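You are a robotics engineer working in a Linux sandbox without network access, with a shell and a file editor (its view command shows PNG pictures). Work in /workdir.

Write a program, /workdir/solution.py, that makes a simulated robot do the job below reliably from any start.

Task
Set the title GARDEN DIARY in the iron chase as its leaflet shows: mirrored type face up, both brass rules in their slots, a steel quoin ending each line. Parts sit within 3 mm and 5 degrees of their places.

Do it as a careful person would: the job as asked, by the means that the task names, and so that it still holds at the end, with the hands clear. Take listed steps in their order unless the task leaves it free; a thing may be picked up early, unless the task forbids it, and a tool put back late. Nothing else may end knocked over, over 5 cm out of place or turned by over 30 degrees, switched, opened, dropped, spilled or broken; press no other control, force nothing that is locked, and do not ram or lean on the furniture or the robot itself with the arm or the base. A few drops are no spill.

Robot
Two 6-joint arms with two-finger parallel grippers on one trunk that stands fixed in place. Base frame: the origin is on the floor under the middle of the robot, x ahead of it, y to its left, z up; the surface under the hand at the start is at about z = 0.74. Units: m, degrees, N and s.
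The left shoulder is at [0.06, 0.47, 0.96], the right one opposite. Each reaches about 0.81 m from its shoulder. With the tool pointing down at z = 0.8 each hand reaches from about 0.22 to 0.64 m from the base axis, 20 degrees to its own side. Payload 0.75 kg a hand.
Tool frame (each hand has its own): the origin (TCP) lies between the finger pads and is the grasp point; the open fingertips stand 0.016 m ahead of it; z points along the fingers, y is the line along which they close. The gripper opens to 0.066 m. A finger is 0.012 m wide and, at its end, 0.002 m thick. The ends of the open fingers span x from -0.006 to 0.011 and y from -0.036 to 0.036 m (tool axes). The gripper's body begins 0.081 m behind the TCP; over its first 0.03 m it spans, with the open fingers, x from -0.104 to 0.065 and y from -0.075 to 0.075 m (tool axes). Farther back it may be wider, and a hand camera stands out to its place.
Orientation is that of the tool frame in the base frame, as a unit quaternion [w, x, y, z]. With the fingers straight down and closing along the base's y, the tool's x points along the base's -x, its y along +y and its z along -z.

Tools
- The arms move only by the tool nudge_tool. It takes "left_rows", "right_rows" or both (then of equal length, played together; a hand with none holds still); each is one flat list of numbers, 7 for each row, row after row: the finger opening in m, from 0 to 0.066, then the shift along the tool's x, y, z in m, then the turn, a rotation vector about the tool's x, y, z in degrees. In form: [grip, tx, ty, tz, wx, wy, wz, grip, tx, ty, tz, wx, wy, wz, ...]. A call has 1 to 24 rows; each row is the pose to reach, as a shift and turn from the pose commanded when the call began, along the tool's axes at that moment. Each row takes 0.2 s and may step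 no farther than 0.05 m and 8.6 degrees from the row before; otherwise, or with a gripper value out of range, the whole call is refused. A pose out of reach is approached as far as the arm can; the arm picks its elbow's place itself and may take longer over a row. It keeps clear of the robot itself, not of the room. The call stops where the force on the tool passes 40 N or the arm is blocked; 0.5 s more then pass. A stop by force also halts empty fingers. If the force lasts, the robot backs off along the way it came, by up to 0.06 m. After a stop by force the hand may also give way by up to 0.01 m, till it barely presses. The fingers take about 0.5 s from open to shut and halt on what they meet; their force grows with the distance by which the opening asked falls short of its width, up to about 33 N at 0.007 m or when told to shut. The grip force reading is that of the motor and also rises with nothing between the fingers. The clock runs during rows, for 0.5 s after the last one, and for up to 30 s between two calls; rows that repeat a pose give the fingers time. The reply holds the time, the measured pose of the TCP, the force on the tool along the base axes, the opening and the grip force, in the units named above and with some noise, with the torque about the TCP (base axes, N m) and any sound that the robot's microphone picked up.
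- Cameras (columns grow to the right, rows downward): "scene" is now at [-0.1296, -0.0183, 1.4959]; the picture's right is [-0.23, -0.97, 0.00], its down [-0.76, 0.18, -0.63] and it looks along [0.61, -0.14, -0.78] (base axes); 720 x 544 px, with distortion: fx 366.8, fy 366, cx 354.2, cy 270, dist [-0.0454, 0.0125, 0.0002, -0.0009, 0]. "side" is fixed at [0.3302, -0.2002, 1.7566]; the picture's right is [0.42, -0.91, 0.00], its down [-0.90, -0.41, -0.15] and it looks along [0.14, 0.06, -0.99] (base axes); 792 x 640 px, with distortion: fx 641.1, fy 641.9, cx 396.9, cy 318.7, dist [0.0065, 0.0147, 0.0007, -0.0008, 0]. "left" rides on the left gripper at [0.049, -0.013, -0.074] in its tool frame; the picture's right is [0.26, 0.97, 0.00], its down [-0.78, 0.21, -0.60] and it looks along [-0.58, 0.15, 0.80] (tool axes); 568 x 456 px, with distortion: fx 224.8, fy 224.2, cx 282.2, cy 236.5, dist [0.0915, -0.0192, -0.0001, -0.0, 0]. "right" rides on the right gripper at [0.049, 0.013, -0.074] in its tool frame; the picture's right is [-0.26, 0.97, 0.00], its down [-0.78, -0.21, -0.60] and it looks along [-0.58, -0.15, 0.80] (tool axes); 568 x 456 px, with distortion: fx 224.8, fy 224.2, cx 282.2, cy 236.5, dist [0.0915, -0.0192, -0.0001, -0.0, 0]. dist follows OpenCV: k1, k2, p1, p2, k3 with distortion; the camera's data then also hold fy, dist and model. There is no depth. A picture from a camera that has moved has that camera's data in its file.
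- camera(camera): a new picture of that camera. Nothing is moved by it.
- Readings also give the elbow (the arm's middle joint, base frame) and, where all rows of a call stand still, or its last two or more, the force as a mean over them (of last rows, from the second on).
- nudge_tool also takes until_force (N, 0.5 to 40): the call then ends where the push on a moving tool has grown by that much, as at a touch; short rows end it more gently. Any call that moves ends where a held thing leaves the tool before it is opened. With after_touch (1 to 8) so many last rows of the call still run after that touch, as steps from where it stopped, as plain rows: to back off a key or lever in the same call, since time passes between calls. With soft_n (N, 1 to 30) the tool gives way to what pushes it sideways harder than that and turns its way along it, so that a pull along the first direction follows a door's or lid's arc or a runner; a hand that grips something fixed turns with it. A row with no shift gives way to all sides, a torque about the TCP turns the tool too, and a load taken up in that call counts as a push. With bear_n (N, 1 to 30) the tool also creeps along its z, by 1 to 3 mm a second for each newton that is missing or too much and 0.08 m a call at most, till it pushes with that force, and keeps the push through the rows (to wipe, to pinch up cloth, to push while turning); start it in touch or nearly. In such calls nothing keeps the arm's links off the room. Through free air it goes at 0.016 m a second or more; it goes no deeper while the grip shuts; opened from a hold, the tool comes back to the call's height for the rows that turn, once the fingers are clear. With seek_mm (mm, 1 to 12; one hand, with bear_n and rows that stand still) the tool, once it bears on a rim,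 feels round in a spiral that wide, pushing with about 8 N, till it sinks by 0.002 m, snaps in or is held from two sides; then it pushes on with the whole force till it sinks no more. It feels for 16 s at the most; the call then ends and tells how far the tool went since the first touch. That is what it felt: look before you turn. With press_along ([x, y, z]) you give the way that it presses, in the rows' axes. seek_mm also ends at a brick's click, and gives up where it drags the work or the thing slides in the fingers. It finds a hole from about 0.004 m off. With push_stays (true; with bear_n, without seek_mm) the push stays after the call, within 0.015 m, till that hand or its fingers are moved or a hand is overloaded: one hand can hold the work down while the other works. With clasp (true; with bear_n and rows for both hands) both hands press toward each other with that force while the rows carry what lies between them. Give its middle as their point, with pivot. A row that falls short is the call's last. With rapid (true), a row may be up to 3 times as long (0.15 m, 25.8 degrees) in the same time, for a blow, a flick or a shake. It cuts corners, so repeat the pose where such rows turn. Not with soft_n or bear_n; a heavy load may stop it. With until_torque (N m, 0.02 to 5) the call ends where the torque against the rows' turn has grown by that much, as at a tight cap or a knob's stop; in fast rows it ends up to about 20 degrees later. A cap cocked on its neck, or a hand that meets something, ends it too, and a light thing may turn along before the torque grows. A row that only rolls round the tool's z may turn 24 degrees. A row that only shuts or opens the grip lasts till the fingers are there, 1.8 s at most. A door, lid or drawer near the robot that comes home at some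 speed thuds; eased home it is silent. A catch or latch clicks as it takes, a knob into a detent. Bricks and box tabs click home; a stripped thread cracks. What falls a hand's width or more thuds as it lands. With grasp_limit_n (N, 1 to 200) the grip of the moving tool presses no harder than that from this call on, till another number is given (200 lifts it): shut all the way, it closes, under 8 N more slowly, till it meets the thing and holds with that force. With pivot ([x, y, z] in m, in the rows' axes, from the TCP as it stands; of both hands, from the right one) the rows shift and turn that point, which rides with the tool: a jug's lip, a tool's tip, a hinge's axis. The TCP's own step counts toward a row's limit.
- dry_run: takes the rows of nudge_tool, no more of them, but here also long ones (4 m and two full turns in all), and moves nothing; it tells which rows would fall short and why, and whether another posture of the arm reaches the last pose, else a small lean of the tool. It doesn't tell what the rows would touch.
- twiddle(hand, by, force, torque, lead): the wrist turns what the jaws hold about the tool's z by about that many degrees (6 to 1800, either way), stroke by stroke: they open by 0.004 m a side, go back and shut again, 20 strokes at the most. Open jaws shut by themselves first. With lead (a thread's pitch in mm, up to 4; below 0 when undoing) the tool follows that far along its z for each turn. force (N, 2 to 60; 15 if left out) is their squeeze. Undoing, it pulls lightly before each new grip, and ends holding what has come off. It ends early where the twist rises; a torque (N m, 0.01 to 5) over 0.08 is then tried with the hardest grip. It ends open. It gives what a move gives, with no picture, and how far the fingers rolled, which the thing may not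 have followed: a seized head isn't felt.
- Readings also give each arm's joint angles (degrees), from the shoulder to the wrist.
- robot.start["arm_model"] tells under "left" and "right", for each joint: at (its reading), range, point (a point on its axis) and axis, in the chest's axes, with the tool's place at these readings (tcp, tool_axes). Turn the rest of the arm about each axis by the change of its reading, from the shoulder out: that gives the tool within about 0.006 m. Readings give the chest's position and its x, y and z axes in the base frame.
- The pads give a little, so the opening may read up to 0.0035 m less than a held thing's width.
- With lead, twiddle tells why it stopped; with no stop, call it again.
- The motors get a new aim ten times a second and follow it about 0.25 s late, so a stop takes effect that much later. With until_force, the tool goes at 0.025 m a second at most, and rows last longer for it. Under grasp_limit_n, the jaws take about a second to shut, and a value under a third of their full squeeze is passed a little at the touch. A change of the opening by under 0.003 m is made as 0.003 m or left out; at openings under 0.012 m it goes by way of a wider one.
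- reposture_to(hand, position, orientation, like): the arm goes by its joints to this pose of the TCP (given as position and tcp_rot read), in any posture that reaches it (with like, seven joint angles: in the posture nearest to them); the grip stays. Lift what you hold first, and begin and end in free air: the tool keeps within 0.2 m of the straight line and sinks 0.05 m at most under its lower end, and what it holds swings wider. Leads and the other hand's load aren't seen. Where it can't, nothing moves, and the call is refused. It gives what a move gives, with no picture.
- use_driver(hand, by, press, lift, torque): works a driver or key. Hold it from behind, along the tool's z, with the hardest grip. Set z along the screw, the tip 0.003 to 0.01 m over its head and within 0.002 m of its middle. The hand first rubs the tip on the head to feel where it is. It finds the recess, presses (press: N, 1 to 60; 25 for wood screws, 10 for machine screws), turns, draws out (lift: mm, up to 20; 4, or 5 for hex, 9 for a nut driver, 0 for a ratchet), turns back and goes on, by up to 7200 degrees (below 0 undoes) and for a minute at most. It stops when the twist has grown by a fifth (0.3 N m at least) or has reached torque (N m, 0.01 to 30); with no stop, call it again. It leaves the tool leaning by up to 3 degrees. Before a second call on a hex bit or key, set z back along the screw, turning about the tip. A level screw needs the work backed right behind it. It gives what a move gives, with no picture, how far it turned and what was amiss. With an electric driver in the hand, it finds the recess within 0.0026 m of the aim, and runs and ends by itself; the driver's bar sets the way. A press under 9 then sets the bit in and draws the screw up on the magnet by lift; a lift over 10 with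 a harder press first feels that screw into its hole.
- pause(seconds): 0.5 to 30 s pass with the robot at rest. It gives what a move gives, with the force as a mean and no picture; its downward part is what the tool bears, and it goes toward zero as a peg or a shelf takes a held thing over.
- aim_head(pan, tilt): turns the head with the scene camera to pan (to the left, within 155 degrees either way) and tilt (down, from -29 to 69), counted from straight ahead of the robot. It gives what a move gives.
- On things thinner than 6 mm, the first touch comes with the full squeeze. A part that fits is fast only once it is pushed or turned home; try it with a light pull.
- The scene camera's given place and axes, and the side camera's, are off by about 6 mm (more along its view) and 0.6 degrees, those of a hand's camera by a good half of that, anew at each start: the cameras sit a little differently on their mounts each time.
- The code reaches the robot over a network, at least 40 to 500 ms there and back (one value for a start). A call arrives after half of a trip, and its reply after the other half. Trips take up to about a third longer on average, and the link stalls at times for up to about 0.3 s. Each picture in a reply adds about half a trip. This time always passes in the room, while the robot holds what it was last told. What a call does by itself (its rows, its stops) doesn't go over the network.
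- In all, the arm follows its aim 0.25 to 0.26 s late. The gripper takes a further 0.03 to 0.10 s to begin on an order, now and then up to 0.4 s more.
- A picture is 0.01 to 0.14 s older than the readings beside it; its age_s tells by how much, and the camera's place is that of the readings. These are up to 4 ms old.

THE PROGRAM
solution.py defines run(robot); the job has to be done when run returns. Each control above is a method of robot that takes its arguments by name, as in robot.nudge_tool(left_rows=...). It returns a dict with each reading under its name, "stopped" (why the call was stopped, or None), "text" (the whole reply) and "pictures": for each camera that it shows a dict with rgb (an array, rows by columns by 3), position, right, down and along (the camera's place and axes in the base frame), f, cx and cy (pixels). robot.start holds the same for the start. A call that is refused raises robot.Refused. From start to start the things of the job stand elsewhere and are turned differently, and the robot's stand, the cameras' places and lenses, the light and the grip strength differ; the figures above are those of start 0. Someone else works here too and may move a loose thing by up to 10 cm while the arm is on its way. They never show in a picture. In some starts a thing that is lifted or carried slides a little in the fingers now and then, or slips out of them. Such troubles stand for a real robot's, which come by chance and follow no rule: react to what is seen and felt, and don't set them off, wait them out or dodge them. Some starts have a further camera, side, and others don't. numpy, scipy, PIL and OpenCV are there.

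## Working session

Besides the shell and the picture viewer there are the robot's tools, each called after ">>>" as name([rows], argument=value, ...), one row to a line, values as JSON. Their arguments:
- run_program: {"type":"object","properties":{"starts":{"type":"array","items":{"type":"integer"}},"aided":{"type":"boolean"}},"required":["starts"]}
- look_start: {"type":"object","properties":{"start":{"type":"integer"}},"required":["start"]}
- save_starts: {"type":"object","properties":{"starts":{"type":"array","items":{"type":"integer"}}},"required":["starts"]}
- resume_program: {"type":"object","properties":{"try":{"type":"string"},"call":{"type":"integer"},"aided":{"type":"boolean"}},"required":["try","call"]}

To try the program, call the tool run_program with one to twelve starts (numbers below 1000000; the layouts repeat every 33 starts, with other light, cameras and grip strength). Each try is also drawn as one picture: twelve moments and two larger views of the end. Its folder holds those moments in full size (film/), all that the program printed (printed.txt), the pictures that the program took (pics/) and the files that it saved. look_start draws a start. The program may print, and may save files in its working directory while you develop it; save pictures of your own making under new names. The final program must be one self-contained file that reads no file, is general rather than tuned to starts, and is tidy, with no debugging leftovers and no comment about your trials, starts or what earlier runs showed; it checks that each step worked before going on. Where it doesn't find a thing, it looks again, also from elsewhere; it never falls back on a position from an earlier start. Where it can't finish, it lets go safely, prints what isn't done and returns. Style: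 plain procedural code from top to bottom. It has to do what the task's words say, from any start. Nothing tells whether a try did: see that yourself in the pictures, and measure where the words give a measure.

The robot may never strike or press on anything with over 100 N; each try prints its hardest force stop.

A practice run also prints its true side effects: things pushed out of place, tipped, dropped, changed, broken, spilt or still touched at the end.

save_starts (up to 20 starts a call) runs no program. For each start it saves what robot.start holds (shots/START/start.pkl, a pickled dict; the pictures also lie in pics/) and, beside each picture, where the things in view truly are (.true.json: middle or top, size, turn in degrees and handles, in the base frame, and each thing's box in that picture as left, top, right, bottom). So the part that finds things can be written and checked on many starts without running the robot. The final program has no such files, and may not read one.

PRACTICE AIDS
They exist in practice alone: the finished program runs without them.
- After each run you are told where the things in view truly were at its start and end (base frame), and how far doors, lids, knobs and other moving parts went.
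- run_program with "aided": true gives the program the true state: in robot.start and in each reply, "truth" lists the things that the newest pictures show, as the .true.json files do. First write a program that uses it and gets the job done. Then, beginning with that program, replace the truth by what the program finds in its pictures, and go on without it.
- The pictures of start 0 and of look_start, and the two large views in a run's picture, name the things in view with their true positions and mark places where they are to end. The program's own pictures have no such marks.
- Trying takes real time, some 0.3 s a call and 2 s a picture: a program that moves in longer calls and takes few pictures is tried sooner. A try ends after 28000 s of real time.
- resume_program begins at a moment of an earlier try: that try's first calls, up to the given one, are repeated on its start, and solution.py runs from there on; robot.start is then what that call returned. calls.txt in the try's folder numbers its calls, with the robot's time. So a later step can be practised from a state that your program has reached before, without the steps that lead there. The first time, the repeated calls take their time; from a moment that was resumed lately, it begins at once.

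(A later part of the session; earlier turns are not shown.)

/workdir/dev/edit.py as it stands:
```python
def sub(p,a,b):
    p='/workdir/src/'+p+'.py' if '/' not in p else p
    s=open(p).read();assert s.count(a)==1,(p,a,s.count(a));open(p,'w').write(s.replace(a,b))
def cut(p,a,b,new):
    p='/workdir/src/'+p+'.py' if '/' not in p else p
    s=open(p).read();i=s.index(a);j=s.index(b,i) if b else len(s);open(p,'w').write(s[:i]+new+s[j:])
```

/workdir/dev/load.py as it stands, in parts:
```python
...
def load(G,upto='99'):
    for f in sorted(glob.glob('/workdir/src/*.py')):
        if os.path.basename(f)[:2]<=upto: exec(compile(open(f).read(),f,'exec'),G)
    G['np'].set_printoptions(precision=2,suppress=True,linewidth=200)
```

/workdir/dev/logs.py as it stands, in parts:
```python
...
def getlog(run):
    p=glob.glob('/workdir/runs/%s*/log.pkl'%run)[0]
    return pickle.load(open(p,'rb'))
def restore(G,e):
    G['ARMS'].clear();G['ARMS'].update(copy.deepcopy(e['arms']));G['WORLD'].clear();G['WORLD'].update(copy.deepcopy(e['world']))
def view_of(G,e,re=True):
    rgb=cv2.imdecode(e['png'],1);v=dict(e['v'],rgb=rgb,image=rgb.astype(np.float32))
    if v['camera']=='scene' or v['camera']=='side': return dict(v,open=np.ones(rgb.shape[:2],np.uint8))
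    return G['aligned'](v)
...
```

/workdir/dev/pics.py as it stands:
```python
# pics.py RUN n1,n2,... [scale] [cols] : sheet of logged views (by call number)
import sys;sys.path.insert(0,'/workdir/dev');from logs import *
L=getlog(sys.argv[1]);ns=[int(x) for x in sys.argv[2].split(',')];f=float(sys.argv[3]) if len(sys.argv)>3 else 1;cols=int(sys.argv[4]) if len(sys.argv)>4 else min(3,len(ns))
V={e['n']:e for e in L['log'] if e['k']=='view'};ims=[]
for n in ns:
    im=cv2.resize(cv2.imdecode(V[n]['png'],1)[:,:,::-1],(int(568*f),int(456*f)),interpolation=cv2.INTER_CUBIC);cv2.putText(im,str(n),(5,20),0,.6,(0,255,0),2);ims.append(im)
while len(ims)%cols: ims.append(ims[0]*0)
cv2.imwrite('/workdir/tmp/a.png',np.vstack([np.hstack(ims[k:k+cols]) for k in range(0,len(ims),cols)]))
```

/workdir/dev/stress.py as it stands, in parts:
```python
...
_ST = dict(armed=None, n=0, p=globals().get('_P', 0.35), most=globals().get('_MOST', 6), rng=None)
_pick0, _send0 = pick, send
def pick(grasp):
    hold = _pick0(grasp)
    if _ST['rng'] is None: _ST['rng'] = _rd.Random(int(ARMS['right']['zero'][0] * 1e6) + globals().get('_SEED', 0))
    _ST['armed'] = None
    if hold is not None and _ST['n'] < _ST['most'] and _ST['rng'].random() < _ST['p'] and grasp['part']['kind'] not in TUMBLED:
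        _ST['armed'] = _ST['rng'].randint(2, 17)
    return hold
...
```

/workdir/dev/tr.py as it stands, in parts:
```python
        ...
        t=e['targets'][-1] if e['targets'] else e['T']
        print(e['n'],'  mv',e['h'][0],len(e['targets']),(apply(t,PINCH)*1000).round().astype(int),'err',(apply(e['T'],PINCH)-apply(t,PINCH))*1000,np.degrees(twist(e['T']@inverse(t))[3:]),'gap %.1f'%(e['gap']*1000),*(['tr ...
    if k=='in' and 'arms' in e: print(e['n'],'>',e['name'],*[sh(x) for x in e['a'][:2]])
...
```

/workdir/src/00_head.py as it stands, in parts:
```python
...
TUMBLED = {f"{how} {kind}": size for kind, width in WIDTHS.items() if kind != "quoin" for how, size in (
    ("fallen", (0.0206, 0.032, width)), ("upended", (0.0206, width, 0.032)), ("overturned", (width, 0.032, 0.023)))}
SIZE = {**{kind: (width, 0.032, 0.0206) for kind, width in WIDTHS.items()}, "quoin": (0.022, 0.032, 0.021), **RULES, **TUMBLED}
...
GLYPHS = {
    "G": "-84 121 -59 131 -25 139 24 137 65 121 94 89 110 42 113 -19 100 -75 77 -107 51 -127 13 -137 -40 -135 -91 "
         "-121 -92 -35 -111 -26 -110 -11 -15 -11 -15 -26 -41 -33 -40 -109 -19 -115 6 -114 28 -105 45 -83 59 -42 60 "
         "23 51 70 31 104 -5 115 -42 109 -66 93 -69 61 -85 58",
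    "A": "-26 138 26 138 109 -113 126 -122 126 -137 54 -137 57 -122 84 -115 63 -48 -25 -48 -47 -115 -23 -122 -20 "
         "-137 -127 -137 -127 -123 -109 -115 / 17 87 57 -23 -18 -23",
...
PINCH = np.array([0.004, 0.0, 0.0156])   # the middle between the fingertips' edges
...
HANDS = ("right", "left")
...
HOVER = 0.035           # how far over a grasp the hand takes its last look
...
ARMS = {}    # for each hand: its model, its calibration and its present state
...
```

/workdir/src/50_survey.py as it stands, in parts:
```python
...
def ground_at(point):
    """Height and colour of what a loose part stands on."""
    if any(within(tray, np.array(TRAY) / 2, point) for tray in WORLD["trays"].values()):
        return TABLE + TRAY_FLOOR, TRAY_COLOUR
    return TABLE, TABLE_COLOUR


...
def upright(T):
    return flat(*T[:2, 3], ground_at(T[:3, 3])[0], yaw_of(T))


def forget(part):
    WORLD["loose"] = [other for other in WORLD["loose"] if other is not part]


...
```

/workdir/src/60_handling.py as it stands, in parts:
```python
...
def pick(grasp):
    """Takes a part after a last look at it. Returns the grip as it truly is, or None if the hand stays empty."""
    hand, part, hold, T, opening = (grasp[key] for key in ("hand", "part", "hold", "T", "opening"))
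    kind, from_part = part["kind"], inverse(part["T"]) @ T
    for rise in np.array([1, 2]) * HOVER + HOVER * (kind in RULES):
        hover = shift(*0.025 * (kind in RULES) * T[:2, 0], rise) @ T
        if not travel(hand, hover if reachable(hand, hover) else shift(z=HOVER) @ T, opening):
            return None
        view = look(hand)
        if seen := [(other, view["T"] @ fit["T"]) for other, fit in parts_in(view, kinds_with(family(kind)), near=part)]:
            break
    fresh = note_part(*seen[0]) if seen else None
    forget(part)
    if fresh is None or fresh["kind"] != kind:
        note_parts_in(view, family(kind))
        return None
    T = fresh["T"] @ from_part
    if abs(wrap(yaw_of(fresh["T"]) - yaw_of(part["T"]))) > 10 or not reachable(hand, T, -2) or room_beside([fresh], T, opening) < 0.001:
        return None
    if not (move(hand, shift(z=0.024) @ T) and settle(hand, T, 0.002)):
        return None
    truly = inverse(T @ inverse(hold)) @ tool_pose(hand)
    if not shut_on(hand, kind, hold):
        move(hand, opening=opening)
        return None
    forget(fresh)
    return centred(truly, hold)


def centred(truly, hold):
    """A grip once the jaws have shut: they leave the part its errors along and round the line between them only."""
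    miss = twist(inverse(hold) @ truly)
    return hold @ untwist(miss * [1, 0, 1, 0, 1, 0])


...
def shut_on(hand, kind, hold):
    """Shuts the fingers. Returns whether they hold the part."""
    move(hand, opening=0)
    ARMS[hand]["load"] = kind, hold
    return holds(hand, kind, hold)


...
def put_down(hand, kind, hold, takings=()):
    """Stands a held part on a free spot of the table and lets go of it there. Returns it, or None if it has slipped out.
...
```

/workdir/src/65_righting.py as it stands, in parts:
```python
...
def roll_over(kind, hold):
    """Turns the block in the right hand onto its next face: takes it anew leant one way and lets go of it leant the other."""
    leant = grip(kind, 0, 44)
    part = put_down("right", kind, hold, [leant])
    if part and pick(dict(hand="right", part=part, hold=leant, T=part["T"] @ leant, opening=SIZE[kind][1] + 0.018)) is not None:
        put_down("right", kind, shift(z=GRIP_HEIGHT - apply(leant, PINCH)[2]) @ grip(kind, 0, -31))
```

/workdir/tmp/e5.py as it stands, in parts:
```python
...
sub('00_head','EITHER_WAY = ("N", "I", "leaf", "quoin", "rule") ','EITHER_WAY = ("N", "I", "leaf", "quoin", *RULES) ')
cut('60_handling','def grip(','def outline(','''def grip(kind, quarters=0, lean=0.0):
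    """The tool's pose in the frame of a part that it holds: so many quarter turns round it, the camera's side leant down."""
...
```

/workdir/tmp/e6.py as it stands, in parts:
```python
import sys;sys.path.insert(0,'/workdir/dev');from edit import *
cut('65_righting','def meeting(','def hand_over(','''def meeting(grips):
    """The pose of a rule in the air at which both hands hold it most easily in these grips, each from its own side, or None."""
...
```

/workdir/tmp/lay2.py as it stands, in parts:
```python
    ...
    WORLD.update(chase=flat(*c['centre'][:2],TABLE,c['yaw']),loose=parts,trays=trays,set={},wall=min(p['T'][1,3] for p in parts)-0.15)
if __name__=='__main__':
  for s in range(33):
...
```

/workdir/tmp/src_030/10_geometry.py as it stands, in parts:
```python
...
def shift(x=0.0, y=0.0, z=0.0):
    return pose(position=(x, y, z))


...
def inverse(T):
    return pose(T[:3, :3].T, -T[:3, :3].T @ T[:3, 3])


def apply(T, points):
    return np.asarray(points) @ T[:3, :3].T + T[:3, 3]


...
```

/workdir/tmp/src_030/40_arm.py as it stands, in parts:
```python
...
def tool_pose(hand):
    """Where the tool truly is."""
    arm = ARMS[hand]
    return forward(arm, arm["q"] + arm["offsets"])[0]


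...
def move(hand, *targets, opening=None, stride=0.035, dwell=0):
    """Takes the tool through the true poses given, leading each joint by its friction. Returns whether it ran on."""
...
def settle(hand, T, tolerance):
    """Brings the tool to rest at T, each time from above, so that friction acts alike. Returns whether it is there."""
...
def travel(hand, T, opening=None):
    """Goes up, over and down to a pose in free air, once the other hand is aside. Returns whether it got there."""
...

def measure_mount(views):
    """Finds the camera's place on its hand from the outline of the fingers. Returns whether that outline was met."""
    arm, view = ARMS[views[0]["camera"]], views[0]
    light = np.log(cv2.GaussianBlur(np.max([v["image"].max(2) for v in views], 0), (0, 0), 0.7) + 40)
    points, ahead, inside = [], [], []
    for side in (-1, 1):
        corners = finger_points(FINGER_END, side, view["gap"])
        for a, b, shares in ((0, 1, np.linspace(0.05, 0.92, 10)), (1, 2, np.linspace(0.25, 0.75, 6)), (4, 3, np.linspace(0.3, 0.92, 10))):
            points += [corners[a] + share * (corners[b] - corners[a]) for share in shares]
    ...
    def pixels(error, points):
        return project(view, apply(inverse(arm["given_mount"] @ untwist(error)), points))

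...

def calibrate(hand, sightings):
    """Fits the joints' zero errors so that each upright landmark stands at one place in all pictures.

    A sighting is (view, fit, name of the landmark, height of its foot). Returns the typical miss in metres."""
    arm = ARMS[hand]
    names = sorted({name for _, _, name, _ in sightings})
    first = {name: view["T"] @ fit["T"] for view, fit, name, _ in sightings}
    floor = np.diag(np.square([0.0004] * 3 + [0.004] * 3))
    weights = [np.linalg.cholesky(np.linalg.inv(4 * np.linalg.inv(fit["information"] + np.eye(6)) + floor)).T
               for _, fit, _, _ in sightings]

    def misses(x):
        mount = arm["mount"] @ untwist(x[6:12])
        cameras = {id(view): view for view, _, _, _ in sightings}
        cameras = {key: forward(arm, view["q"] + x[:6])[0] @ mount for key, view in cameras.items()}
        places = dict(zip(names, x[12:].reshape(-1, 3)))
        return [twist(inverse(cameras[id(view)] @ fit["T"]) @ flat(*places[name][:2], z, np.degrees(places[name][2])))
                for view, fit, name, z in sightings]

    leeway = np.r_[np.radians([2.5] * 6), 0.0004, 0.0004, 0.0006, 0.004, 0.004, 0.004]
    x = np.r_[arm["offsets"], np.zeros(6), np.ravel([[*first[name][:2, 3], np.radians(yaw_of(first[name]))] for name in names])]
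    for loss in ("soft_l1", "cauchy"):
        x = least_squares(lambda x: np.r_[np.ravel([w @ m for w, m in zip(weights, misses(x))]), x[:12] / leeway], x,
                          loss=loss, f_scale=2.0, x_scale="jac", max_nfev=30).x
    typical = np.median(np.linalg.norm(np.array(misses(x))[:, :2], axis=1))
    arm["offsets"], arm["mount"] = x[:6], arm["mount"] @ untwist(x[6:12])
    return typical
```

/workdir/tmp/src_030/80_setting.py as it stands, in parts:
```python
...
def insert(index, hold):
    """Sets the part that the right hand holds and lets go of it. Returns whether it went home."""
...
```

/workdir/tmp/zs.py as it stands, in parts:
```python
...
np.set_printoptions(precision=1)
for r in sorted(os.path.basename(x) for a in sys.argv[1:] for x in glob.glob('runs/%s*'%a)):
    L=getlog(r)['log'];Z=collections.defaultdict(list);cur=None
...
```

```bash
cd /workdir && export OPENBLAS_NUM_THREADS=1 && python - <<'P'
import sys;sys.path.insert(0,'dev')
from edit import *
sub('60_handling','''def pick(grasp):
    """Takes a part after a last look at it. Returns the grip as it truly is, or None if the hand stays empty."""
''','''def take(hand, part, T, hold):
    """Lowers the open hand round a part and shuts it. Returns the grip as it truly is, or None if the hand stays empty."""
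    opening = ARMS[hand]["opening"]
    T = shift(z=max(0, part["ground"] - 0.001 - apply(T, PINCH)[2])) @ T
    if not (move(hand, shift(z=0.024) @ T) and settle(hand, T, 0.002)):
        return None
    truly = inverse(T @ inverse(hold)) @ tool_pose(hand)
    if not shut_on(hand, part["kind"], hold):
        move(hand, opening=opening)
        return None
    forget(part)
    return centred(truly, hold)


def pick(grasp):
    """Takes a part after a last look at it; if it is not there as known, notes what is. Returns the grip, or None."""
''')
sub('60_handling','part["ground"]','ground_at(T[:3, 3])[0]')
cut('60_handling','''    if not (move(hand, shift(z=0.024) @ T) and settle(hand, T, 0.002)):
        return None
    truly = inverse(T @ inverse(hold)) @ tool_pose(hand)
    if not shut_on(hand, kind, hold):''','''def centred''','''    return take(hand, fresh, T, hold)


''')
sub('65_righting','''    if part and pick(dict(hand="right", part=part, hold=leant, T=part["T"] @ leant, opening=SIZE[kind][1] + 0.018)) is not None:
        put_down(''','''    if part is None or not travel("right", shift(z=HOVER) @ part["T"] @ leant, SIZE[kind][1] + 0.018):
        return
    if take("right", part, part["T"] @ leant, leant) is not None:
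        put_down(''')
P
python - <<'P'
import re
s=open('/workdir/dev/stress.py').read()
s=s.replace("""    if hold is not None and _ST['n'] < _ST['most'] and _ST['rng'].random() < _ST['p'] and grasp['part']['kind'] not in TUMBLED:
        _ST['armed'] = _ST['rng'].randint(2, 17)""","""    k = grasp['part']['kind']; p = 0.55 if k in ('rule', 'quoin') else 0.1 if k in GLYPHS else 0
    if hold is not None and _ST.setdefault(k, 0) < 2 and _ST['rng'].random() < p:
        _ST['armed'] = _ST['rng'].choice([3, 3, 4, 4, 5, 7, 10]); _ST[k] += 1""")
open('/workdir/dev/stress.py','w').write(s)
P
./build.sh dev dev/stress.py; sed -n '/^def take/,/^def centred/p' src/60_handling.py
```

```text
def take(hand, part, T, hold):
    """Lowers the open hand round a part and shuts it. Returns the grip as it truly is, or None if the hand stays empty."""
    opening = ARMS[hand]["opening"]
    T = shift(z=max(0, ground_at(T[:3, 3])[0] - 0.001 - apply(T, PINCH)[2])) @ T
    if not (move(hand, shift(z=0.024) @ T) and settle(hand, T, 0.002)):
        return None
    truly = inverse(T @ inverse(hold)) @ tool_pose(hand)
    if not shut_on(hand, part["kind"], hold):
        move(hand, opening=opening)
        return None
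    forget(part)
    return centred(truly, hold)


def pick(grasp):
    """Takes a part after a last look at it; if it is not there as known, notes what is. Returns the grip, or None."""
    hand, part, hold, T, opening = (grasp[key] for key in ("hand", "part", "hold", "T", "opening"))
    kind, from_part = part["kind"], inverse(part["T"]) @ T
    for rise in np.array([1, 2]) * HOVER + HOVER * (kind in RULES):
        hover = shift(*0.025 * (kind in RULES) * T[:2, 0], rise) @ T
        if not travel(hand, hover if reachable(hand, hover) else shift(z=HOVER) @ T, opening):
            return None
        view = look(hand)
        if seen := [(other, view["T"] @ fit["T"]) for other, fit in parts_in(view, kinds_with(family(kind)), near=part)]:
            break
    fresh = note_part(*seen[0]) if seen else None
    forget(part)
    if fresh is None or fresh["kind"] != kind:
        note_parts_in(view, family(kind))
        return None
    T = fresh["T"] @ from_part
    if abs(wrap(yaw_of(fresh["T"]) - yaw_of(part["T"]))) > 10 or not reachable(hand, T, -2) or room_beside([fresh], T, opening) < 0.001:
        return None
    return take(hand, fresh, T, hold)


def centred(truly, hold):
```

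>>> run_program(starts=[250,252,254,255,257,258])

```text
start 250: the program ran to its end; ended at 1143 s after 513 calls; force stops 0; side effects: none; picture: runs/034_start250/film.png
truly, at the start (base frame, m): iron chase middle [0.522, -0.103, 0.748], turned -90.0 degrees; letter g type middle [0.51, 0.15, 0.756], turned -92.0 degrees; letter a type middle [0.517, -0.319, 0.756], turned -82.0 degrees; letter r type middle [0.58, 0.099, 0.756], turned -94.0 degrees; letter d type middle [0.596, -0.356, 0.756], turned -71.0 degrees; letter e type middle [0.439, 0.201, 0.756], turned -84.0 degrees; letter n type middle [0.463, -0.387, 0.756], turned -78.0 degrees; leaf ornament middle [0.476, -0.44, 0.756], turned -83.0 degrees; letter d type middle [0.444, 0.093, 0.756], turned -88.0 degrees; letter i type middle [0.583, -0.303, 0.756], turned -72.0 degrees; letter a type middle [0.507, 0.204, 0.756], turned -86.0 degrees; letter r type middle [0.542, -0.424, 0.756], turned -78.0 degrees; letter y type middle [0.442, 0.147, 0.756], turned -88.0 degrees; leaf ornament middle [0.53, -0.371, 0.756], turned -78.0 degrees; brass rule middle [0.575, -0.468, 0.756], turned 13.0 degrees; steel quoin middle [0.512, 0.096, 0.755], turned -92.0 degrees
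truly, at the end (base frame, m): iron chase middle [0.427, -0.162, 0.748], turned -93.0 degrees; letter g type middle [0.451, -0.234, 0.758], turned -93.0 degrees; letter a type middle [0.452, -0.208, 0.758], turned -93.0 degrees; letter r type middle [0.401, -0.152, 0.758], turned -93.0 degrees; letter d type middle [0.455, -0.163, 0.758], turned -93.0 degrees; letter e type middle [0.456, -0.142, 0.758], turned -93.0 degrees; letter n type middle [0.458, -0.117, 0.758], turned -93.0 degrees; leaf ornament middle [0.396, -0.234, 0.758], turned -93.0 degrees; letter d type middle [0.397, -0.214, 0.758], turned -93.0 degrees; letter i type middle [0.398, -0.196, 0.758], turned -93.0 degrees; letter a type middle [0.4, -0.176, 0.758], turned -93.0 degrees; letter r type middle [0.454, -0.184, 0.758], turned -93.0 degrees; letter y type middle [0.402, -0.132, 0.758], turned -93.0 degrees; leaf ornament middle [0.403, -0.109, 0.758], turned -93.0 degrees; brass rule middle [0.49, -0.166, 0.758], turned 87.0 degrees; steel quoin middle [0.405, -0.09, 0.757], turned -93.0 degrees
DROP 187 D left [445.  92. 824.] in chase [-257.    5.]
DROP 298 Y left [443. 145. 823.] in chase [-309.   -0.]
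DROP 382 rule right [269.   3. 822.] in chase [-157. -165.]
DROP 393 rule right [268.  -6. 821.] in chase [-148. -166.]
All parts are set.
calls 513 pics 109 real 974 cpu 88

start 252: the program ran to its end; ended at 1228 s after 595 calls; force stops 0; side effects: none; picture: runs/034_start252/film.png
truly, at the start (base frame, m): iron chase middle [0.516, -0.145, 0.748], turned -93.0 degrees; letter g type middle [0.437, 0.105, 0.756], turned -110.0 degrees; letter a type middle [0.519, -0.357, 0.756], turned -102.0 degrees; letter r type middle [0.488, 0.035, 0.756], turned -112.0 degrees; letter d type middle [0.581, -0.418, 0.756], turned -91.0 degrees; letter e type middle [0.386, 0.175, 0.756], turned -102.0 degrees; letter n type middle [0.445, -0.403, 0.756], turned -97.0 degrees; leaf ornament middle [0.439, -0.456, 0.756], turned -103.0 degrees; letter d type middle [0.357, 0.071, 0.756], turned -106.0 degrees; letter i type middle [0.586, -0.364, 0.756], turned -92.0 degrees; letter a type middle [0.451, 0.157, 0.756], turned -104.0 degrees; letter r type middle [0.507, -0.464, 0.756], turned -98.0 degrees; letter y type middle [0.371, 0.123, 0.756], turned -105.0 degrees; leaf ornament middle [0.513, -0.41, 0.756], turned -98.0 degrees; brass rule middle [0.523, -0.516, 0.756], turned -6.0 degrees; steel quoin middle [0.423, 0.053, 0.755], turned -109.0 degrees
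truly, at the end (base frame, m): iron chase middle [0.436, -0.188, 0.748], turned -97.0 degrees; letter g type middle [0.455, -0.261, 0.758], turned -97.0 degrees; letter a type middle [0.458, -0.235, 0.758], turned -97.0 degrees; letter r type middle [0.41, -0.177, 0.758], turned -97.0 degrees; letter d type middle [0.463, -0.19, 0.758], turned -97.0 degrees; letter e type middle [0.466, -0.17, 0.758], turned -97.0 degrees; letter n type middle [0.468, -0.145, 0.758], turned -97.0 degrees; leaf ornament middle [0.4, -0.258, 0.758], turned -97.0 degrees; letter d type middle [0.402, -0.239, 0.758], turned -97.0 degrees; letter i type middle [0.405, -0.221, 0.758], turned -97.0 degrees; letter a type middle [0.407, -0.201, 0.758], turned -97.0 degrees; letter r type middle [0.461, -0.212, 0.758], turned -97.0 degrees; letter y type middle [0.412, -0.154, 0.758], turned -97.0 degrees; leaf ornament middle [0.415, -0.134, 0.758], turned -97.0 degrees; brass rule middle [0.498, -0.196, 0.758], turned -97.0 degrees; steel quoin middle [0.417, -0.115, 0.757], turned -97.0 degrees
DROP 104 A right [ 514. -329.  825.] in chase [132.  87.]
DROP 361 Y right [ 327. -210.  823.] in chase [  37. -113.]
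DROP 430 rule right [270.   2. 820.] in chase [-167. -194.]
STOPPED 469 stopped in row 3 (right hand): the held thing left the tool; the commanded pose is now the measured one
All parts are set.
calls 595 pics 128 real 1042 cpu 119

start 254: the program ran to its end; ended at 1598 s after 758 calls; force stops 1, the hardest at 40 N; side effects: none; picture: runs/034_start254/film.png
truly, at the start (base frame, m): iron chase middle [0.488, -0.154, 0.748], turned -172.0 degrees; letter g type middle [0.5, 0.117, 0.756], turned -89.0 degrees; letter a type middle [0.49, -0.344, 0.756], turned -85.0 degrees; letter r type middle [0.573, 0.07, 0.756], turned -91.0 degrees; letter d type middle [0.567, -0.384, 0.756], turned -74.0 degrees; letter e type middle [0.427, 0.164, 0.756], turned -80.0 degrees; letter n type middle [0.433, -0.41, 0.756], turned -80.0 degrees; leaf ornament middle [0.443, -0.463, 0.756], turned -86.0 degrees; letter d type middle [0.438, 0.056, 0.756], turned -85.0 degrees; letter i type middle [0.557, -0.331, 0.756], turned -75.0 degrees; letter a type middle [0.494, 0.171, 0.756], turned -83.0 degrees; letter r type middle [0.51, -0.45, 0.756], turned -81.0 degrees; letter y type middle [0.432, 0.11, 0.756], turned -84.0 degrees; leaf ornament middle [0.5, -0.397, 0.756], turned -81.0 degrees; brass rule middle [0.541, -0.495, 0.756], turned 11.0 degrees; steel quoin middle [0.505, 0.063, 0.755], turned -88.0 degrees
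truly, at the end (base frame, m): iron chase middle [0.447, -0.181, 0.748], turned -173.0 degrees; letter g type middle [0.381, -0.216, 0.758], turned -173.0 degrees; letter a type middle [0.407, -0.213, 0.758], turned -173.0 degrees; letter r type middle [0.452, -0.153, 0.758], turned -173.0 degrees; letter d type middle [0.452, -0.208, 0.758], turned -173.0 degrees; letter e type middle [0.472, -0.205, 0.758], turned -173.0 degrees; letter n type middle [0.497, -0.202, 0.758], turned -173.0 degrees; leaf ornament middle [0.371, -0.163, 0.758], turned -173.0 degrees; letter d type middle [0.391, -0.16, 0.758], turned -173.0 degrees; letter i type middle [0.409, -0.158, 0.758], turned -173.0 degrees; letter a type middle [0.429, -0.156, 0.758], turned -173.0 degrees; letter r type middle [0.43, -0.21, 0.758], turned -173.0 degrees; letter y type middle [0.476, -0.15, 0.758], turned -173.0 degrees; leaf ornament middle [0.495, -0.148, 0.758], turned -173.0 degrees; brass rule middle [0.455, -0.243, 0.758], turned 7.0 degrees; steel quoin middle [0.515, -0.145, 0.757], turned -173.0 degrees
DROP 256 I right [ 522. -305.  824.] in chase [-68. 125.]
DROP 290 I right [ 378. -380.  824.] in chase [ 84. 185.]
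STOPPED 317 stopped in row 1 (right hand): the force on the tool passed its limit at 40 N (the readings are from after the
DROP 509 rule right [ 521. -481.  822.] in chase [-47. 301.]
DROP 521 rule right [ 525. -480.  821.] in chase [-51. 301.]
DROP 653 quoin left [471.  45. 829.] in chase [ -55. -227.]
All parts are set.
calls 758 pics 137 real 1275 cpu 118

start 255: the program ran to its end; ended at 139 s after 67 calls; force stops 0; side effects: none; picture: runs/034_start255/film.png
truly, at the start (base frame, m): iron chase middle [0.514, -0.158, 0.748], turned -96.0 degrees; letter g type middle [0.485, 0.089, 0.756], turned -88.0 degrees; letter a type middle [0.473, -0.347, 0.756], turned -92.0 degrees; letter r type middle [0.558, 0.042, 0.756], turned -90.0 degrees; letter d type middle [0.544, -0.397, 0.756], turned -81.0 degrees; letter e type middle [0.411, 0.135, 0.756], turned -80.0 degrees; letter n type middle [0.409, -0.405, 0.756], turned -88.0 degrees; leaf ornament middle [0.412, -0.459, 0.756], turned -93.0 degrees; letter d type middle [0.423, 0.027, 0.756], turned -84.0 degrees; letter i type middle [0.541, -0.343, 0.756], turned -82.0 degrees; letter a type middle [0.479, 0.142, 0.756], turned -82.0 degrees; letter r type middle [0.48, -0.455, 0.756], turned -88.0 degrees; letter y type middle [0.417, 0.081, 0.756], turned -84.0 degrees; leaf ornament middle [0.477, -0.401, 0.756], turned -88.0 degrees; brass rule middle [0.505, -0.504, 0.756], turned 3.0 degrees; steel quoin middle [0.491, 0.035, 0.755], turned -88.0 degrees
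truly, at the end (base frame, m): iron chase middle [0.514, -0.158, 0.748], turned -96.0 degrees; letter g type middle [0.485, 0.089, 0.756], turned -88.0 degrees; letter a type middle [0.473, -0.347, 0.756], turned -92.0 degrees; letter r type middle [0.558, 0.042, 0.756], turned -90.0 degrees; letter d type middle [0.544, -0.397, 0.756], turned -81.0 degrees; letter e type middle [0.411, 0.135, 0.756], turned -80.0 degrees; letter n type middle [0.409, -0.405, 0.756], turned -88.0 degrees; leaf ornament middle [0.412, -0.459, 0.756], turned -93.0 degrees; letter d type middle [0.423, 0.027, 0.756], turned -84.0 degrees; letter i type middle [0.541, -0.343, 0.756], turned -82.0 degrees; letter a type middle [0.479, 0.142, 0.756], turned -82.0 degrees; letter r type middle [0.48, -0.455, 0.756], turned -88.0 degrees; letter y type middle [0.417, 0.081, 0.756], turned -84.0 degrees; leaf ornament middle [0.477, -0.401, 0.756], turned -88.0 degrees; brass rule middle [0.505, -0.504, 0.756], turned 3.0 degrees; steel quoin middle [0.491, 0.035, 0.755], turned -88.0 degrees
Stopped before the last check: the right arm could not be calibrated
Not set, or not seen seated: G (part 1), A (part 2), R (part 3), D (part 4), E (part 5), N (part 6), leaf (part 7), D (part 8), I (part 9), A (part 10), R (part 11), Y (part 12), leaf (part 13), rule (part 14), rule (part 15), quoin (part 16), quoin (part 17)
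calls 67 pics 29 real 107 cpu 14

start 257: the program ran to its end; ended at 1201 s after 630 calls; force stops 0; side effects: none; picture: runs/034_start257/film.png
truly, at the start (base frame, m): iron chase middle [0.461, -0.144, 0.748], turned -94.0 degrees; letter g type middle [0.506, 0.077, 0.756], turned -89.0 degrees; letter a type middle [0.484, -0.333, 0.756], turned -111.0 degrees; letter r type middle [0.579, 0.03, 0.756], turned -91.0 degrees; letter d type middle [0.535, -0.404, 0.756], turned -100.0 degrees; letter e type middle [0.433, 0.124, 0.756], turned -81.0 degrees; letter n type middle [0.404, -0.367, 0.756], turned -107.0 degrees; leaf ornament middle [0.39, -0.42, 0.756], turned -112.0 degrees; letter d type middle [0.444, 0.017, 0.756], turned -85.0 degrees; letter i type middle [0.55, -0.352, 0.756], turned -101.0 degrees; letter a type middle [0.501, 0.131, 0.756], turned -83.0 degrees; letter r type middle [0.455, -0.438, 0.756], turned -107.0 degrees; letter y type middle [0.439, 0.071, 0.756], turned -84.0 degrees; leaf ornament middle [0.47, -0.386, 0.756], turned -107.0 degrees; brass rule middle [0.463, -0.492, 0.756], turned -15.0 degrees; steel quoin middle [0.511, 0.023, 0.755], turned -89.0 degrees
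truly, at the end (base frame, m): iron chase middle [0.461, -0.144, 0.748], turned -94.0 degrees; letter g type middle [0.484, -0.216, 0.758], turned -94.0 degrees; letter a type middle [0.485, -0.19, 0.758], turned -94.0 degrees; letter r type middle [0.434, -0.134, 0.758], turned -94.0 degrees; letter d type middle [0.488, -0.145, 0.758], turned -94.0 degrees; letter e type middle [0.49, -0.124, 0.758], turned -94.0 degrees; letter n type middle [0.491, -0.099, 0.758], turned -94.0 degrees; leaf ornament middle [0.429, -0.216, 0.758], turned -94.0 degrees; letter d type middle [0.43, -0.196, 0.758], turned -94.0 degrees; letter i type middle [0.431, -0.178, 0.758], turned -94.0 degrees; letter a type middle [0.433, -0.158, 0.758], turned -94.0 degrees; letter r type middle [0.487, -0.166, 0.758], turned -94.0 degrees; letter y type middle [0.436, -0.111, 0.758], turned -94.0 degrees; leaf ornament middle [0.437, -0.091, 0.758], turned -94.0 degrees; brass rule middle [0.523, -0.148, 0.758], turned -94.0 degrees; steel quoin middle [0.438, -0.072, 0.757], turned -94.0 degrees
DROP 56 G right [317. -41. 825.] in chase [ -95. -152.]
DROP 204 D right [ 382. -250.  824.] in chase [110. -72.]
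DROP 382 Y right [ 311. -373.  824.] in chase [ 238. -134.]
DROP 422 rule right [ 476. -427.  823.] in chase [280.  36.]
DROP 432 rule right [ 474. -428.  819.] in chase [281.  34.]
All parts are set.
calls 630 pics 124 real 1022 cpu 100

start 258: the program ran to its end; ended at 1896 s after 867 calls; force stops 0; side effects: none; picture: runs/034_start258/film.png
truly, at the start (base frame, m): iron chase middle [0.49, -0.142, 0.748], turned -12.0 degrees; letter g type middle [0.474, 0.092, 0.756], turned -98.0 degrees; letter a type middle [0.541, -0.313, 0.756], turned -99.0 degrees; letter r type middle [0.538, 0.033, 0.756], turned -100.0 degrees; letter d type middle [0.606, -0.372, 0.756], turned -88.0 degrees; letter e type middle [0.409, 0.15, 0.756], turned -90.0 degrees; letter n type middle [0.47, -0.363, 0.756], turned -95.0 degrees; leaf ornament middle [0.467, -0.417, 0.756], turned -100.0 degrees; letter d type middle [0.402, 0.042, 0.756], turned -94.0 degrees; letter i type middle [0.609, -0.318, 0.756], turned -89.0 degrees; letter a type middle [0.477, 0.146, 0.756], turned -92.0 degrees; letter r type middle [0.534, -0.421, 0.756], turned -95.0 degrees; letter y type middle [0.406, 0.096, 0.756], turned -94.0 degrees; leaf ornament middle [0.538, -0.367, 0.756], turned -95.0 degrees; brass rule middle [0.553, -0.472, 0.756], turned -4.0 degrees; steel quoin middle [0.47, 0.038, 0.755], turned -98.0 degrees
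truly, at the end (base frame, m): iron chase middle [0.44, -0.176, 0.748], turned -10.0 degrees; letter g type middle [0.514, -0.162, 0.758], turned -10.0 degrees; letter a type middle [0.488, -0.157, 0.758], turned -10.0 degrees; letter r type middle [0.426, -0.201, 0.758], turned -10.0 degrees; letter d type middle [0.443, -0.149, 0.758], turned -10.0 degrees; letter e type middle [0.423, -0.145, 0.758], turned -10.0 degrees; letter n type middle [0.401, -0.141, 0.758], turned -10.0 degrees; leaf ornament middle [0.507, -0.216, 0.758], turned -10.0 degrees; letter d type middle [0.487, -0.213, 0.758], turned -10.0 degrees; letter i type middle [0.469, -0.209, 0.758], turned -10.0 degrees; letter a type middle [0.449, -0.206, 0.758], turned -10.0 degrees; letter r type middle [0.465, -0.153, 0.758], turned -10.0 degrees; letter y type middle [0.405, -0.198, 0.758], turned -10.0 degrees; leaf ornament middle [0.386, -0.194, 0.758], turned -10.0 degrees; brass rule middle [0.476, -0.24, 0.76], turned -10.0 degrees; steel quoin middle [0.47, 0.038, 0.755], turned -98.0 degrees
DROP 99 A right [ 345. -144.  823.] in chase [-99.  14.]
DROP 138 R right [ 526. -400.  823.] in chase [ 127. -203.]
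DROP 255 R right [ 393. -367.  824.] in chase [ -10. -195.]
DROP 488 rule right [ 477. -261.  824.] in chase [ 53. -75.]
DROP 603 rule right [276.   2. 819.] in chase [-194.  145.]
Stopped before the last check: no rule was found within reach
Not set, or not seen seated: rule (part 15), quoin (part 16), quoin (part 17)
calls 867 pics 234 real 1458 cpu 232
```

```bash
cd /workdir && export OPENBLAS_NUM_THREADS=1; python dev/sum.py 034 | cut -c1-1500; python dev/tr.py 034_start255 0 70 | grep -v "VIEW\|settle" | head -20; python dev/pics.py 034_start255 $(python - <<'P'
import sys;sys.path.insert(0,'/workdir/dev');from logs import *
L=getlog('034_start255')['log'];print(','.join([str(e['n']) for e in L if e['k']=='view' and e['v']['camera']=='right'][:8]))
P
) 0.7 4
```

```text
034_start250 38 fc(520,-104); 52 fc(425,-164); 191 search D 1v; 302 search Y 1v; 384 ins14 x0 False; 386 search rule 1v; 395 ins14 x0 False; 398 search rule 1v; 500 mend12; 508 mend5
034_start252 53 fc(525,-144); 66 fc(444,-187); 106 ins1 x0 False; 109 search A 1v; 129 roll_over; 131 nopick overturned A; 149 roll_over; 151 nopick fallen A; 295 nopick A; 363 ins11 x0 False; 365 search Y 1v; 432 ins14 x0 False; 434 search rule 1v; 456 hand_over left; 469 STOP(the held thing left th); 469 ins14 x0 False; 471 search rule 1v; 572 mend12; 580 mend11; 588 mend5
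034_start254 38 fc(484,-161); 50 fc(442,-187); 55 nopick G; 102 unsettled; 258 ins8 x0 False; 260 search I 1v; 282 roll_over; 284 nopick fallen I; 292 ins8 x0 False; 299 search I 3v; 317 STOP(the force on the tool ); 328 roll_over; 330 nopick fallen I; 349 roll_over; 351 nopick overturned I; 372 roll_over; 374 nopick fallen I; 511 ins13 x0 False; 514 search rule 1v; 523 ins13 x0 False; 526 search rule 1v; 547 hand_over left; 564 unsettled; 604 fc(442,-187); 639 nopick quoin; 647 unsettled; 647 nopick quoin; 657 search quoin 1v; 735 mend12; 742 mend11; 750 mend5
034_start255 
034_start257 38 fc(462,-148); 58 ins0 x0 False; 61 search G 1v; 206 ins7 x0 False; 208 search D 1v; 232 roll_over; 234 nopick fallen D; 252 roll_over; 254 nopick overturned D; 272 roll_over; 274 nopick fallen D; 384 ins11 x0 False; 386 search Y 1v; 424 ins13 x0 False; 426 search rule 1v; 434 ins13 x0 False; 436 search rule 1v; 447 unsettled; 453 unsettled; 521 ins15 x2 True; 525 nopick quoin; 533 unsettled; 533 nopick quoin; 536 nopick quoin; 609 mend12; 616 mend11; 623 mend5
034_start258 38 fc(491,-143); 50 fc(441,-177); 82 nopick A; 101 ins1 x0 False; 116 search A 7v; 140 ins2 x0 False; 142 search R 1v; 160 roll_over; 162 nopick fallen R; 180 roll_over; 184 nopick overturned R; 186 search R 1v; 206 roll_over; 208 nopick fallen R; 226 roll_over; 228 nopick overturned R; 246 roll_over; 248 nopick fallen R; 257 ins2 x0 False; 260 search R 1v; 490 ins13 x0 False; 537 search rule 23v; 597 search rule 17v; 605 ins13 x0 False; 650 search rule 19v; 670 hand_over left; 722 search rule 19v; 864 search rule 55v
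4 > survey left
19 < calibrate 0.0008213
19 < survey [view view view]
19 > survey right
```

View /workdir/tmp/a.png

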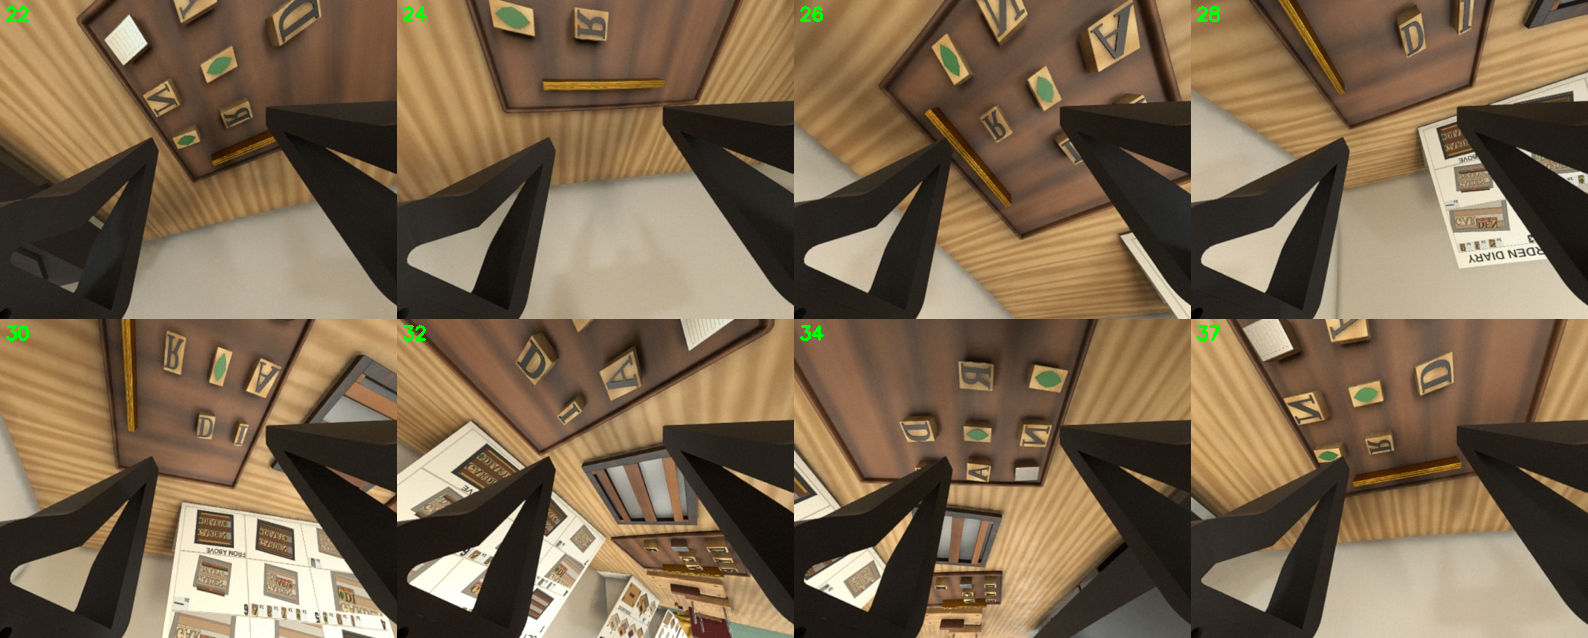

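```bash
cd /workdir && export OPENBLAS_NUM_THREADS=1 && cat > tmp/mm.py <<'P'
import sys;sys.path.insert(0,'/workdir/dev');from load import *;load(globals());from logs import *
import inspect
src=open('/workdir/src/40_arm.py').read();src=src[src.index('def measure_mount'):src.index('def calibrate')].replace("    if met:\n","    global DBG;DBG=dict(error=error,miss=((pixels(error, points) - found) * normals).sum(1),at=pixels(error,points),at0=pixels(error*0,points),found=found,light=light)\n    if met:\n");exec(src)
if __name__=='__main__':
  for r in sorted(os.path.basename(x) for a in sys.argv[1:] for x in glob.glob('runs/%s*'%a)):
    L=getlog(r)['log']
    for h in HANDS:
        V=[e for e in L if e['k']=='view' and e['v']['camera']==h][:7]
        if not V: continue
        restore(globals(),V[0]);ok=measure_mount([view_of(globals(),e) for e in V])
        print(r,h,ok,'%.2f'%np.mean(abs(DBG['miss'])<1),DBG['error']*np.repeat([1000,57.3],3),'gap %.1f'%(V[0]['v']['gap']*1000),'px %.0f'%np.abs(DBG['at']-DBG['at0']).max())
        if not ok:
            print(DBG['miss']);l=DBG['light'];im=cv2.cvtColor(((l-l.min())/np.ptp(l)*255).astype(np.uint8),cv2.COLOR_GRAY2BGR);im=cv2.resize(im,None,fx=2,fy=2)
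            for k,c in (('at0',(255,0,0)),('at',(0,0,255)),('found',(0,255,0))):
                for p in DBG[k]: cv2.circle(im,tuple((p*2+0.5).round().astype(int)),2,c,-1)
            cv2.imwrite('tmp/a.png',im[200:700])
P
python tmp/mm.py 024 030 033 034
```

```text
024_start166 right True 1.00 [ 2.1  -3.9   5.35  0.07 -0.03  0.23] gap 65.9 px 14
024_start166 left True 1.00 [ 4.41  1.96  1.72  0.02  0.06 -0.39] gap 65.9 px 18
024_start167 right True 1.00 [-0.5   1.49 -1.36 -0.02  0.02 -0.1 ] gap 65.9 px 4
024_start167 left True 1.00 [ 0.64 -1.85  0.55  0.04  0.01 -0.09] gap 65.9 px 5
024_start168 right True 1.00 [ 1.94  1.27  3.55  0.   -0.05  0.15] gap 66.0 px 10
024_start168 left True 1.00 [ 3.27 -0.16 -0.5   0.03  0.09 -0.11] gap 66.0 px 10
024_start169 right True 1.00 [-0.32  1.34 -4.42 -0.01 -0.03 -0.24] gap 66.0 px 7
024_start169 left True 1.00 [ 1.28 -1.45  1.3   0.06  0.03  0.22] gap 66.0 px 7
024_start173 right True 1.00 [ 0.26  0.4   2.82  0.05 -0.03  0.35] gap 66.0 px 5
024_start173 left True 1.00 [-1.55  3.48  6.24 -0.08  0.    0.05] gap 66.0 px 19
024_start177 right True 1.00 [-1.1   2.47 -4.43 -0.   -0.07  0.01] gap 66.1 px 9
024_start177 left True 1.00 [ 2.11 -1.09 -0.39  0.01  0.08  0.08] gap 66.1 px 7
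024_start182 right True 1.00 [-2.44  6.29  1.74  0.01 -0.11  0.09] gap 65.9 px 22
024_start182 left True 1.00 [-0.62 -0.52 -4.15  0.02 -0.    0.14] gap 65.9 px 9
024_start185 left True 1.00 [ 2.62 -3.38  5.76  0.05  0.08 -0.1 ] gap 66.1 px 20
024_start187 right True 1.00 [ 3.21  1.47 -4.02  0.03  0.02  0.12] gap 66.0 px 16
024_start187 left True 1.00 [-2.18 -1.97  1.    0.01 -0.02  0.09] gap 66.0 px 8
024_start190 right True 1.00 [ 0.74 -4.11  5.43  0.03  0.   -0.05] gap 65.9 px 13
024_start190 left True 1.00 [ 0.72 -3.37  1.88  0.04  0.04 -0.05] gap 65.9 px 10
024_start193 right True 1.00 [ 2.99 -2.81  2.75  0.09  0.05  0.12] gap 66.1 px 13
024_start193 left True 1.00 [ 3.71  0.3  -0.7   0.04  0.05 -0.  ] gap 66.1 px 11
024_start197 right True 1.00 [-2.02 -1.91 -1.55  0.01 -0.02 -0.19] gap 66.1 px 8
024_start197 left True 1.00 [ 4.8  -3.65  0.67  0.04  0.04  0.17] gap 66.1 px 17
030_start200 right True 1.00 [-2.78  1.26 -0.03  0.01  0.02 -0.11] gap 66.0 px 9
030_start200 left True 1.00 [ 2.39  2.4   0.67 -0.09  0.09  0.  ] gap 66.0 px 10
030_start203 right True 1.00 [-2.98 -0.67  3.5   0.   -0.04 -0.01] gap 66.0 px 16
030_start203 left True 1.00 [-2.45  1.86 -0.62  0.01 -0.07  0.13] gap 66.0 px 9
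030_start204 right True 1.00 [-1.72 -4.49  2.52  0.12 -0.01  0.08] gap 65.9 px 13
030_start204 left True 1.00 [1.11 1.19 4.18 0.01 0.01 0.15] gap 65.9 px 12
030_start205 right True 1.00 [ 1.71 -1.51  4.22  0.05  0.05  0.1 ] gap 65.9 px 11
030_start205 left True 1.00 [-1.92  2.63  4.28  0.02  0.01 -0.38] gap 65.9 px 14
030_start206 right True 1.00 [-0.3   1.45 -1.09 -0.01  0.   -0.23] gap 66.1 px 4
030_start206 left True 1.00 [-1.61  0.13  0.9   0.02 -0.    0.01] gap 66.1 px 6
030_start207 right True 1.00 [-0.13 -0.66  7.88  0.05 -0.04  0.09] gap 66.0 px 15
030_start207 left True 1.00 [-2.67 -0.1   2.16  0.03 -0.03 -0.37] gap 66.0 px 11
030_start208 right True 1.00 [-1.72 -1.1   5.09  0.06 -0.04 -0.  ] gap 65.9 px 15
030_start208 left True 1.00 [ 2.17 -0.95 -1.39  0.08  0.06 -0.28] gap 65.9 px 8
030_start209 right True 1.00 [-1.3  -0.94  6.29  0.04 -0.01 -0.06] gap 65.9 px 16
030_start209 left True 1.00 [ 0.36  0.78  4.4   0.02 -0.04  0.  ] gap 65.9 px 9
030_start218 right True 1.00 [ 0.74  0.1  -1.69  0.01  0.01 -0.05] gap 66.0 px 5
030_start218 left True 1.00 [ 0.64  0.66  2.08 -0.06  0.05  0.33] gap 66.0 px 7
030_start220 right True 1.00 [ 4.4   0.39 -7.78  0.04  0.02 -0.01] gap 65.9 px 25
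030_start220 left True 1.00 [-0.79  1.6  -6.61  0.04  0.01 -0.12] gap 65.9 px 13
030_start226 right True 1.00 [-0.71 -0.74  8.53  0.03  0.02 -0.22] gap 65.9 px 19
030_start226 left True 1.00 [ 3.22  2.14 -2.7  -0.    0.06 -0.04] gap 65.9 px 13
033_start244 right True 1.00 [ 2.56  0.73 -7.94  0.    0.07 -0.09] gap 65.9 px 20
033_start244 left True 1.00 [-0.81 -0.21 -2.14  0.04  0.05 -0.13] gap 65.9 px 6
033_start245 right True 1.00 [ 0.38  1.48 -3.76 -0.01  0.01 -0.15] gap 65.9 px 7
033_start245 left True 1.00 [-0.55 -2.4   4.66  0.16  0.01 -0.14] gap 65.9 px 9
033_start246 right True 1.00 [-0.89 -3.42  6.82  0.07 -0.01 -0.03] gap 65.9 px 15
033_start246 left True 1.00 [ 3.48 -1.33  2.46  0.05  0.04 -0.12] gap 65.9 px 16
033_start247 right True 1.00 [ 0.94  1.24  3.2   0.03  0.06 -0.05] gap 66.0 px 8
033_start247 left True 1.00 [ 1.43  1.37  0.87  0.06  0.04 -0.24] gap 66.0 px 6
034_start250 right True 1.00 [-0.51  0.71  8.41  0.01 -0.01  0.02] gap 66.0 px 18
034_start250 left True 1.00 [-1.3   0.12 -0.5   0.02 -0.01 -0.01] gap 66.0 px 5
034_start252 right True 1.00 [ 0.06  0.15 -6.28 -0.01 -0.02 -0.01] gap 66.0 px 9
034_start252 left True 1.00 [ 3.75 -4.41  1.15  0.05  0.08 -0.43] gap 66.0 px 14
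034_start254 right True 1.00 [-1.41 -2.97 -3.76  0.07 -0.07  0.13] gap 66.0 px 12
034_start254 left True 1.00 [-0.94 -0.86  3.73  0.07 -0.04  0.07] gap 66.0 px 9
034_start255 right False 0.63 [ -0.5   10.42 -17.29   0.08  -0.01   3.38] gap 66.0 px 29
[ 0.26  0.25 -0.01 -0.27 -0.54 -0.8  -1.06 -1.32 -1.33 -0.84  0.66  0.66  0.4   0.4   0.14  0.14 -0.99 -0.73 -0.72 -0.46 -0.2  -0.2   0.06  0.32  0.33  0.58  1.96  0.73 -2.26 -2.74 -2.23 -0.72  0.55
  1.31 -0.18  2.08 -2.49 -2.24 -1.23 -0.23  0.28  1.28 -1.18 -0.7   0.29  0.78  2.27  2.76  2.75 -0.76 -1.27  3.22]
034_start255 left True 1.00 [-1.2  -1.73 -1.57 -0.01 -0.01  0.14] gap 66.0 px 7
034_start257 right True 1.00 [-0.17  0.34  4.13  0.05 -0.02  0.02] gap 65.9 px 8
034_start257 left True 1.00 [-0.14 -0.48  0.06  0.02 -0.01  0.09] gap 65.9 px 2
034_start258 right True 1.00 [-1.11 -0.62  8.75 -0.02 -0.02 -0.02] gap 65.9 px 21
034_start258 left True 1.00 [ 1.34  1.56 -0.92  0.02  0.05 -0.23] gap 65.9 px 5
```

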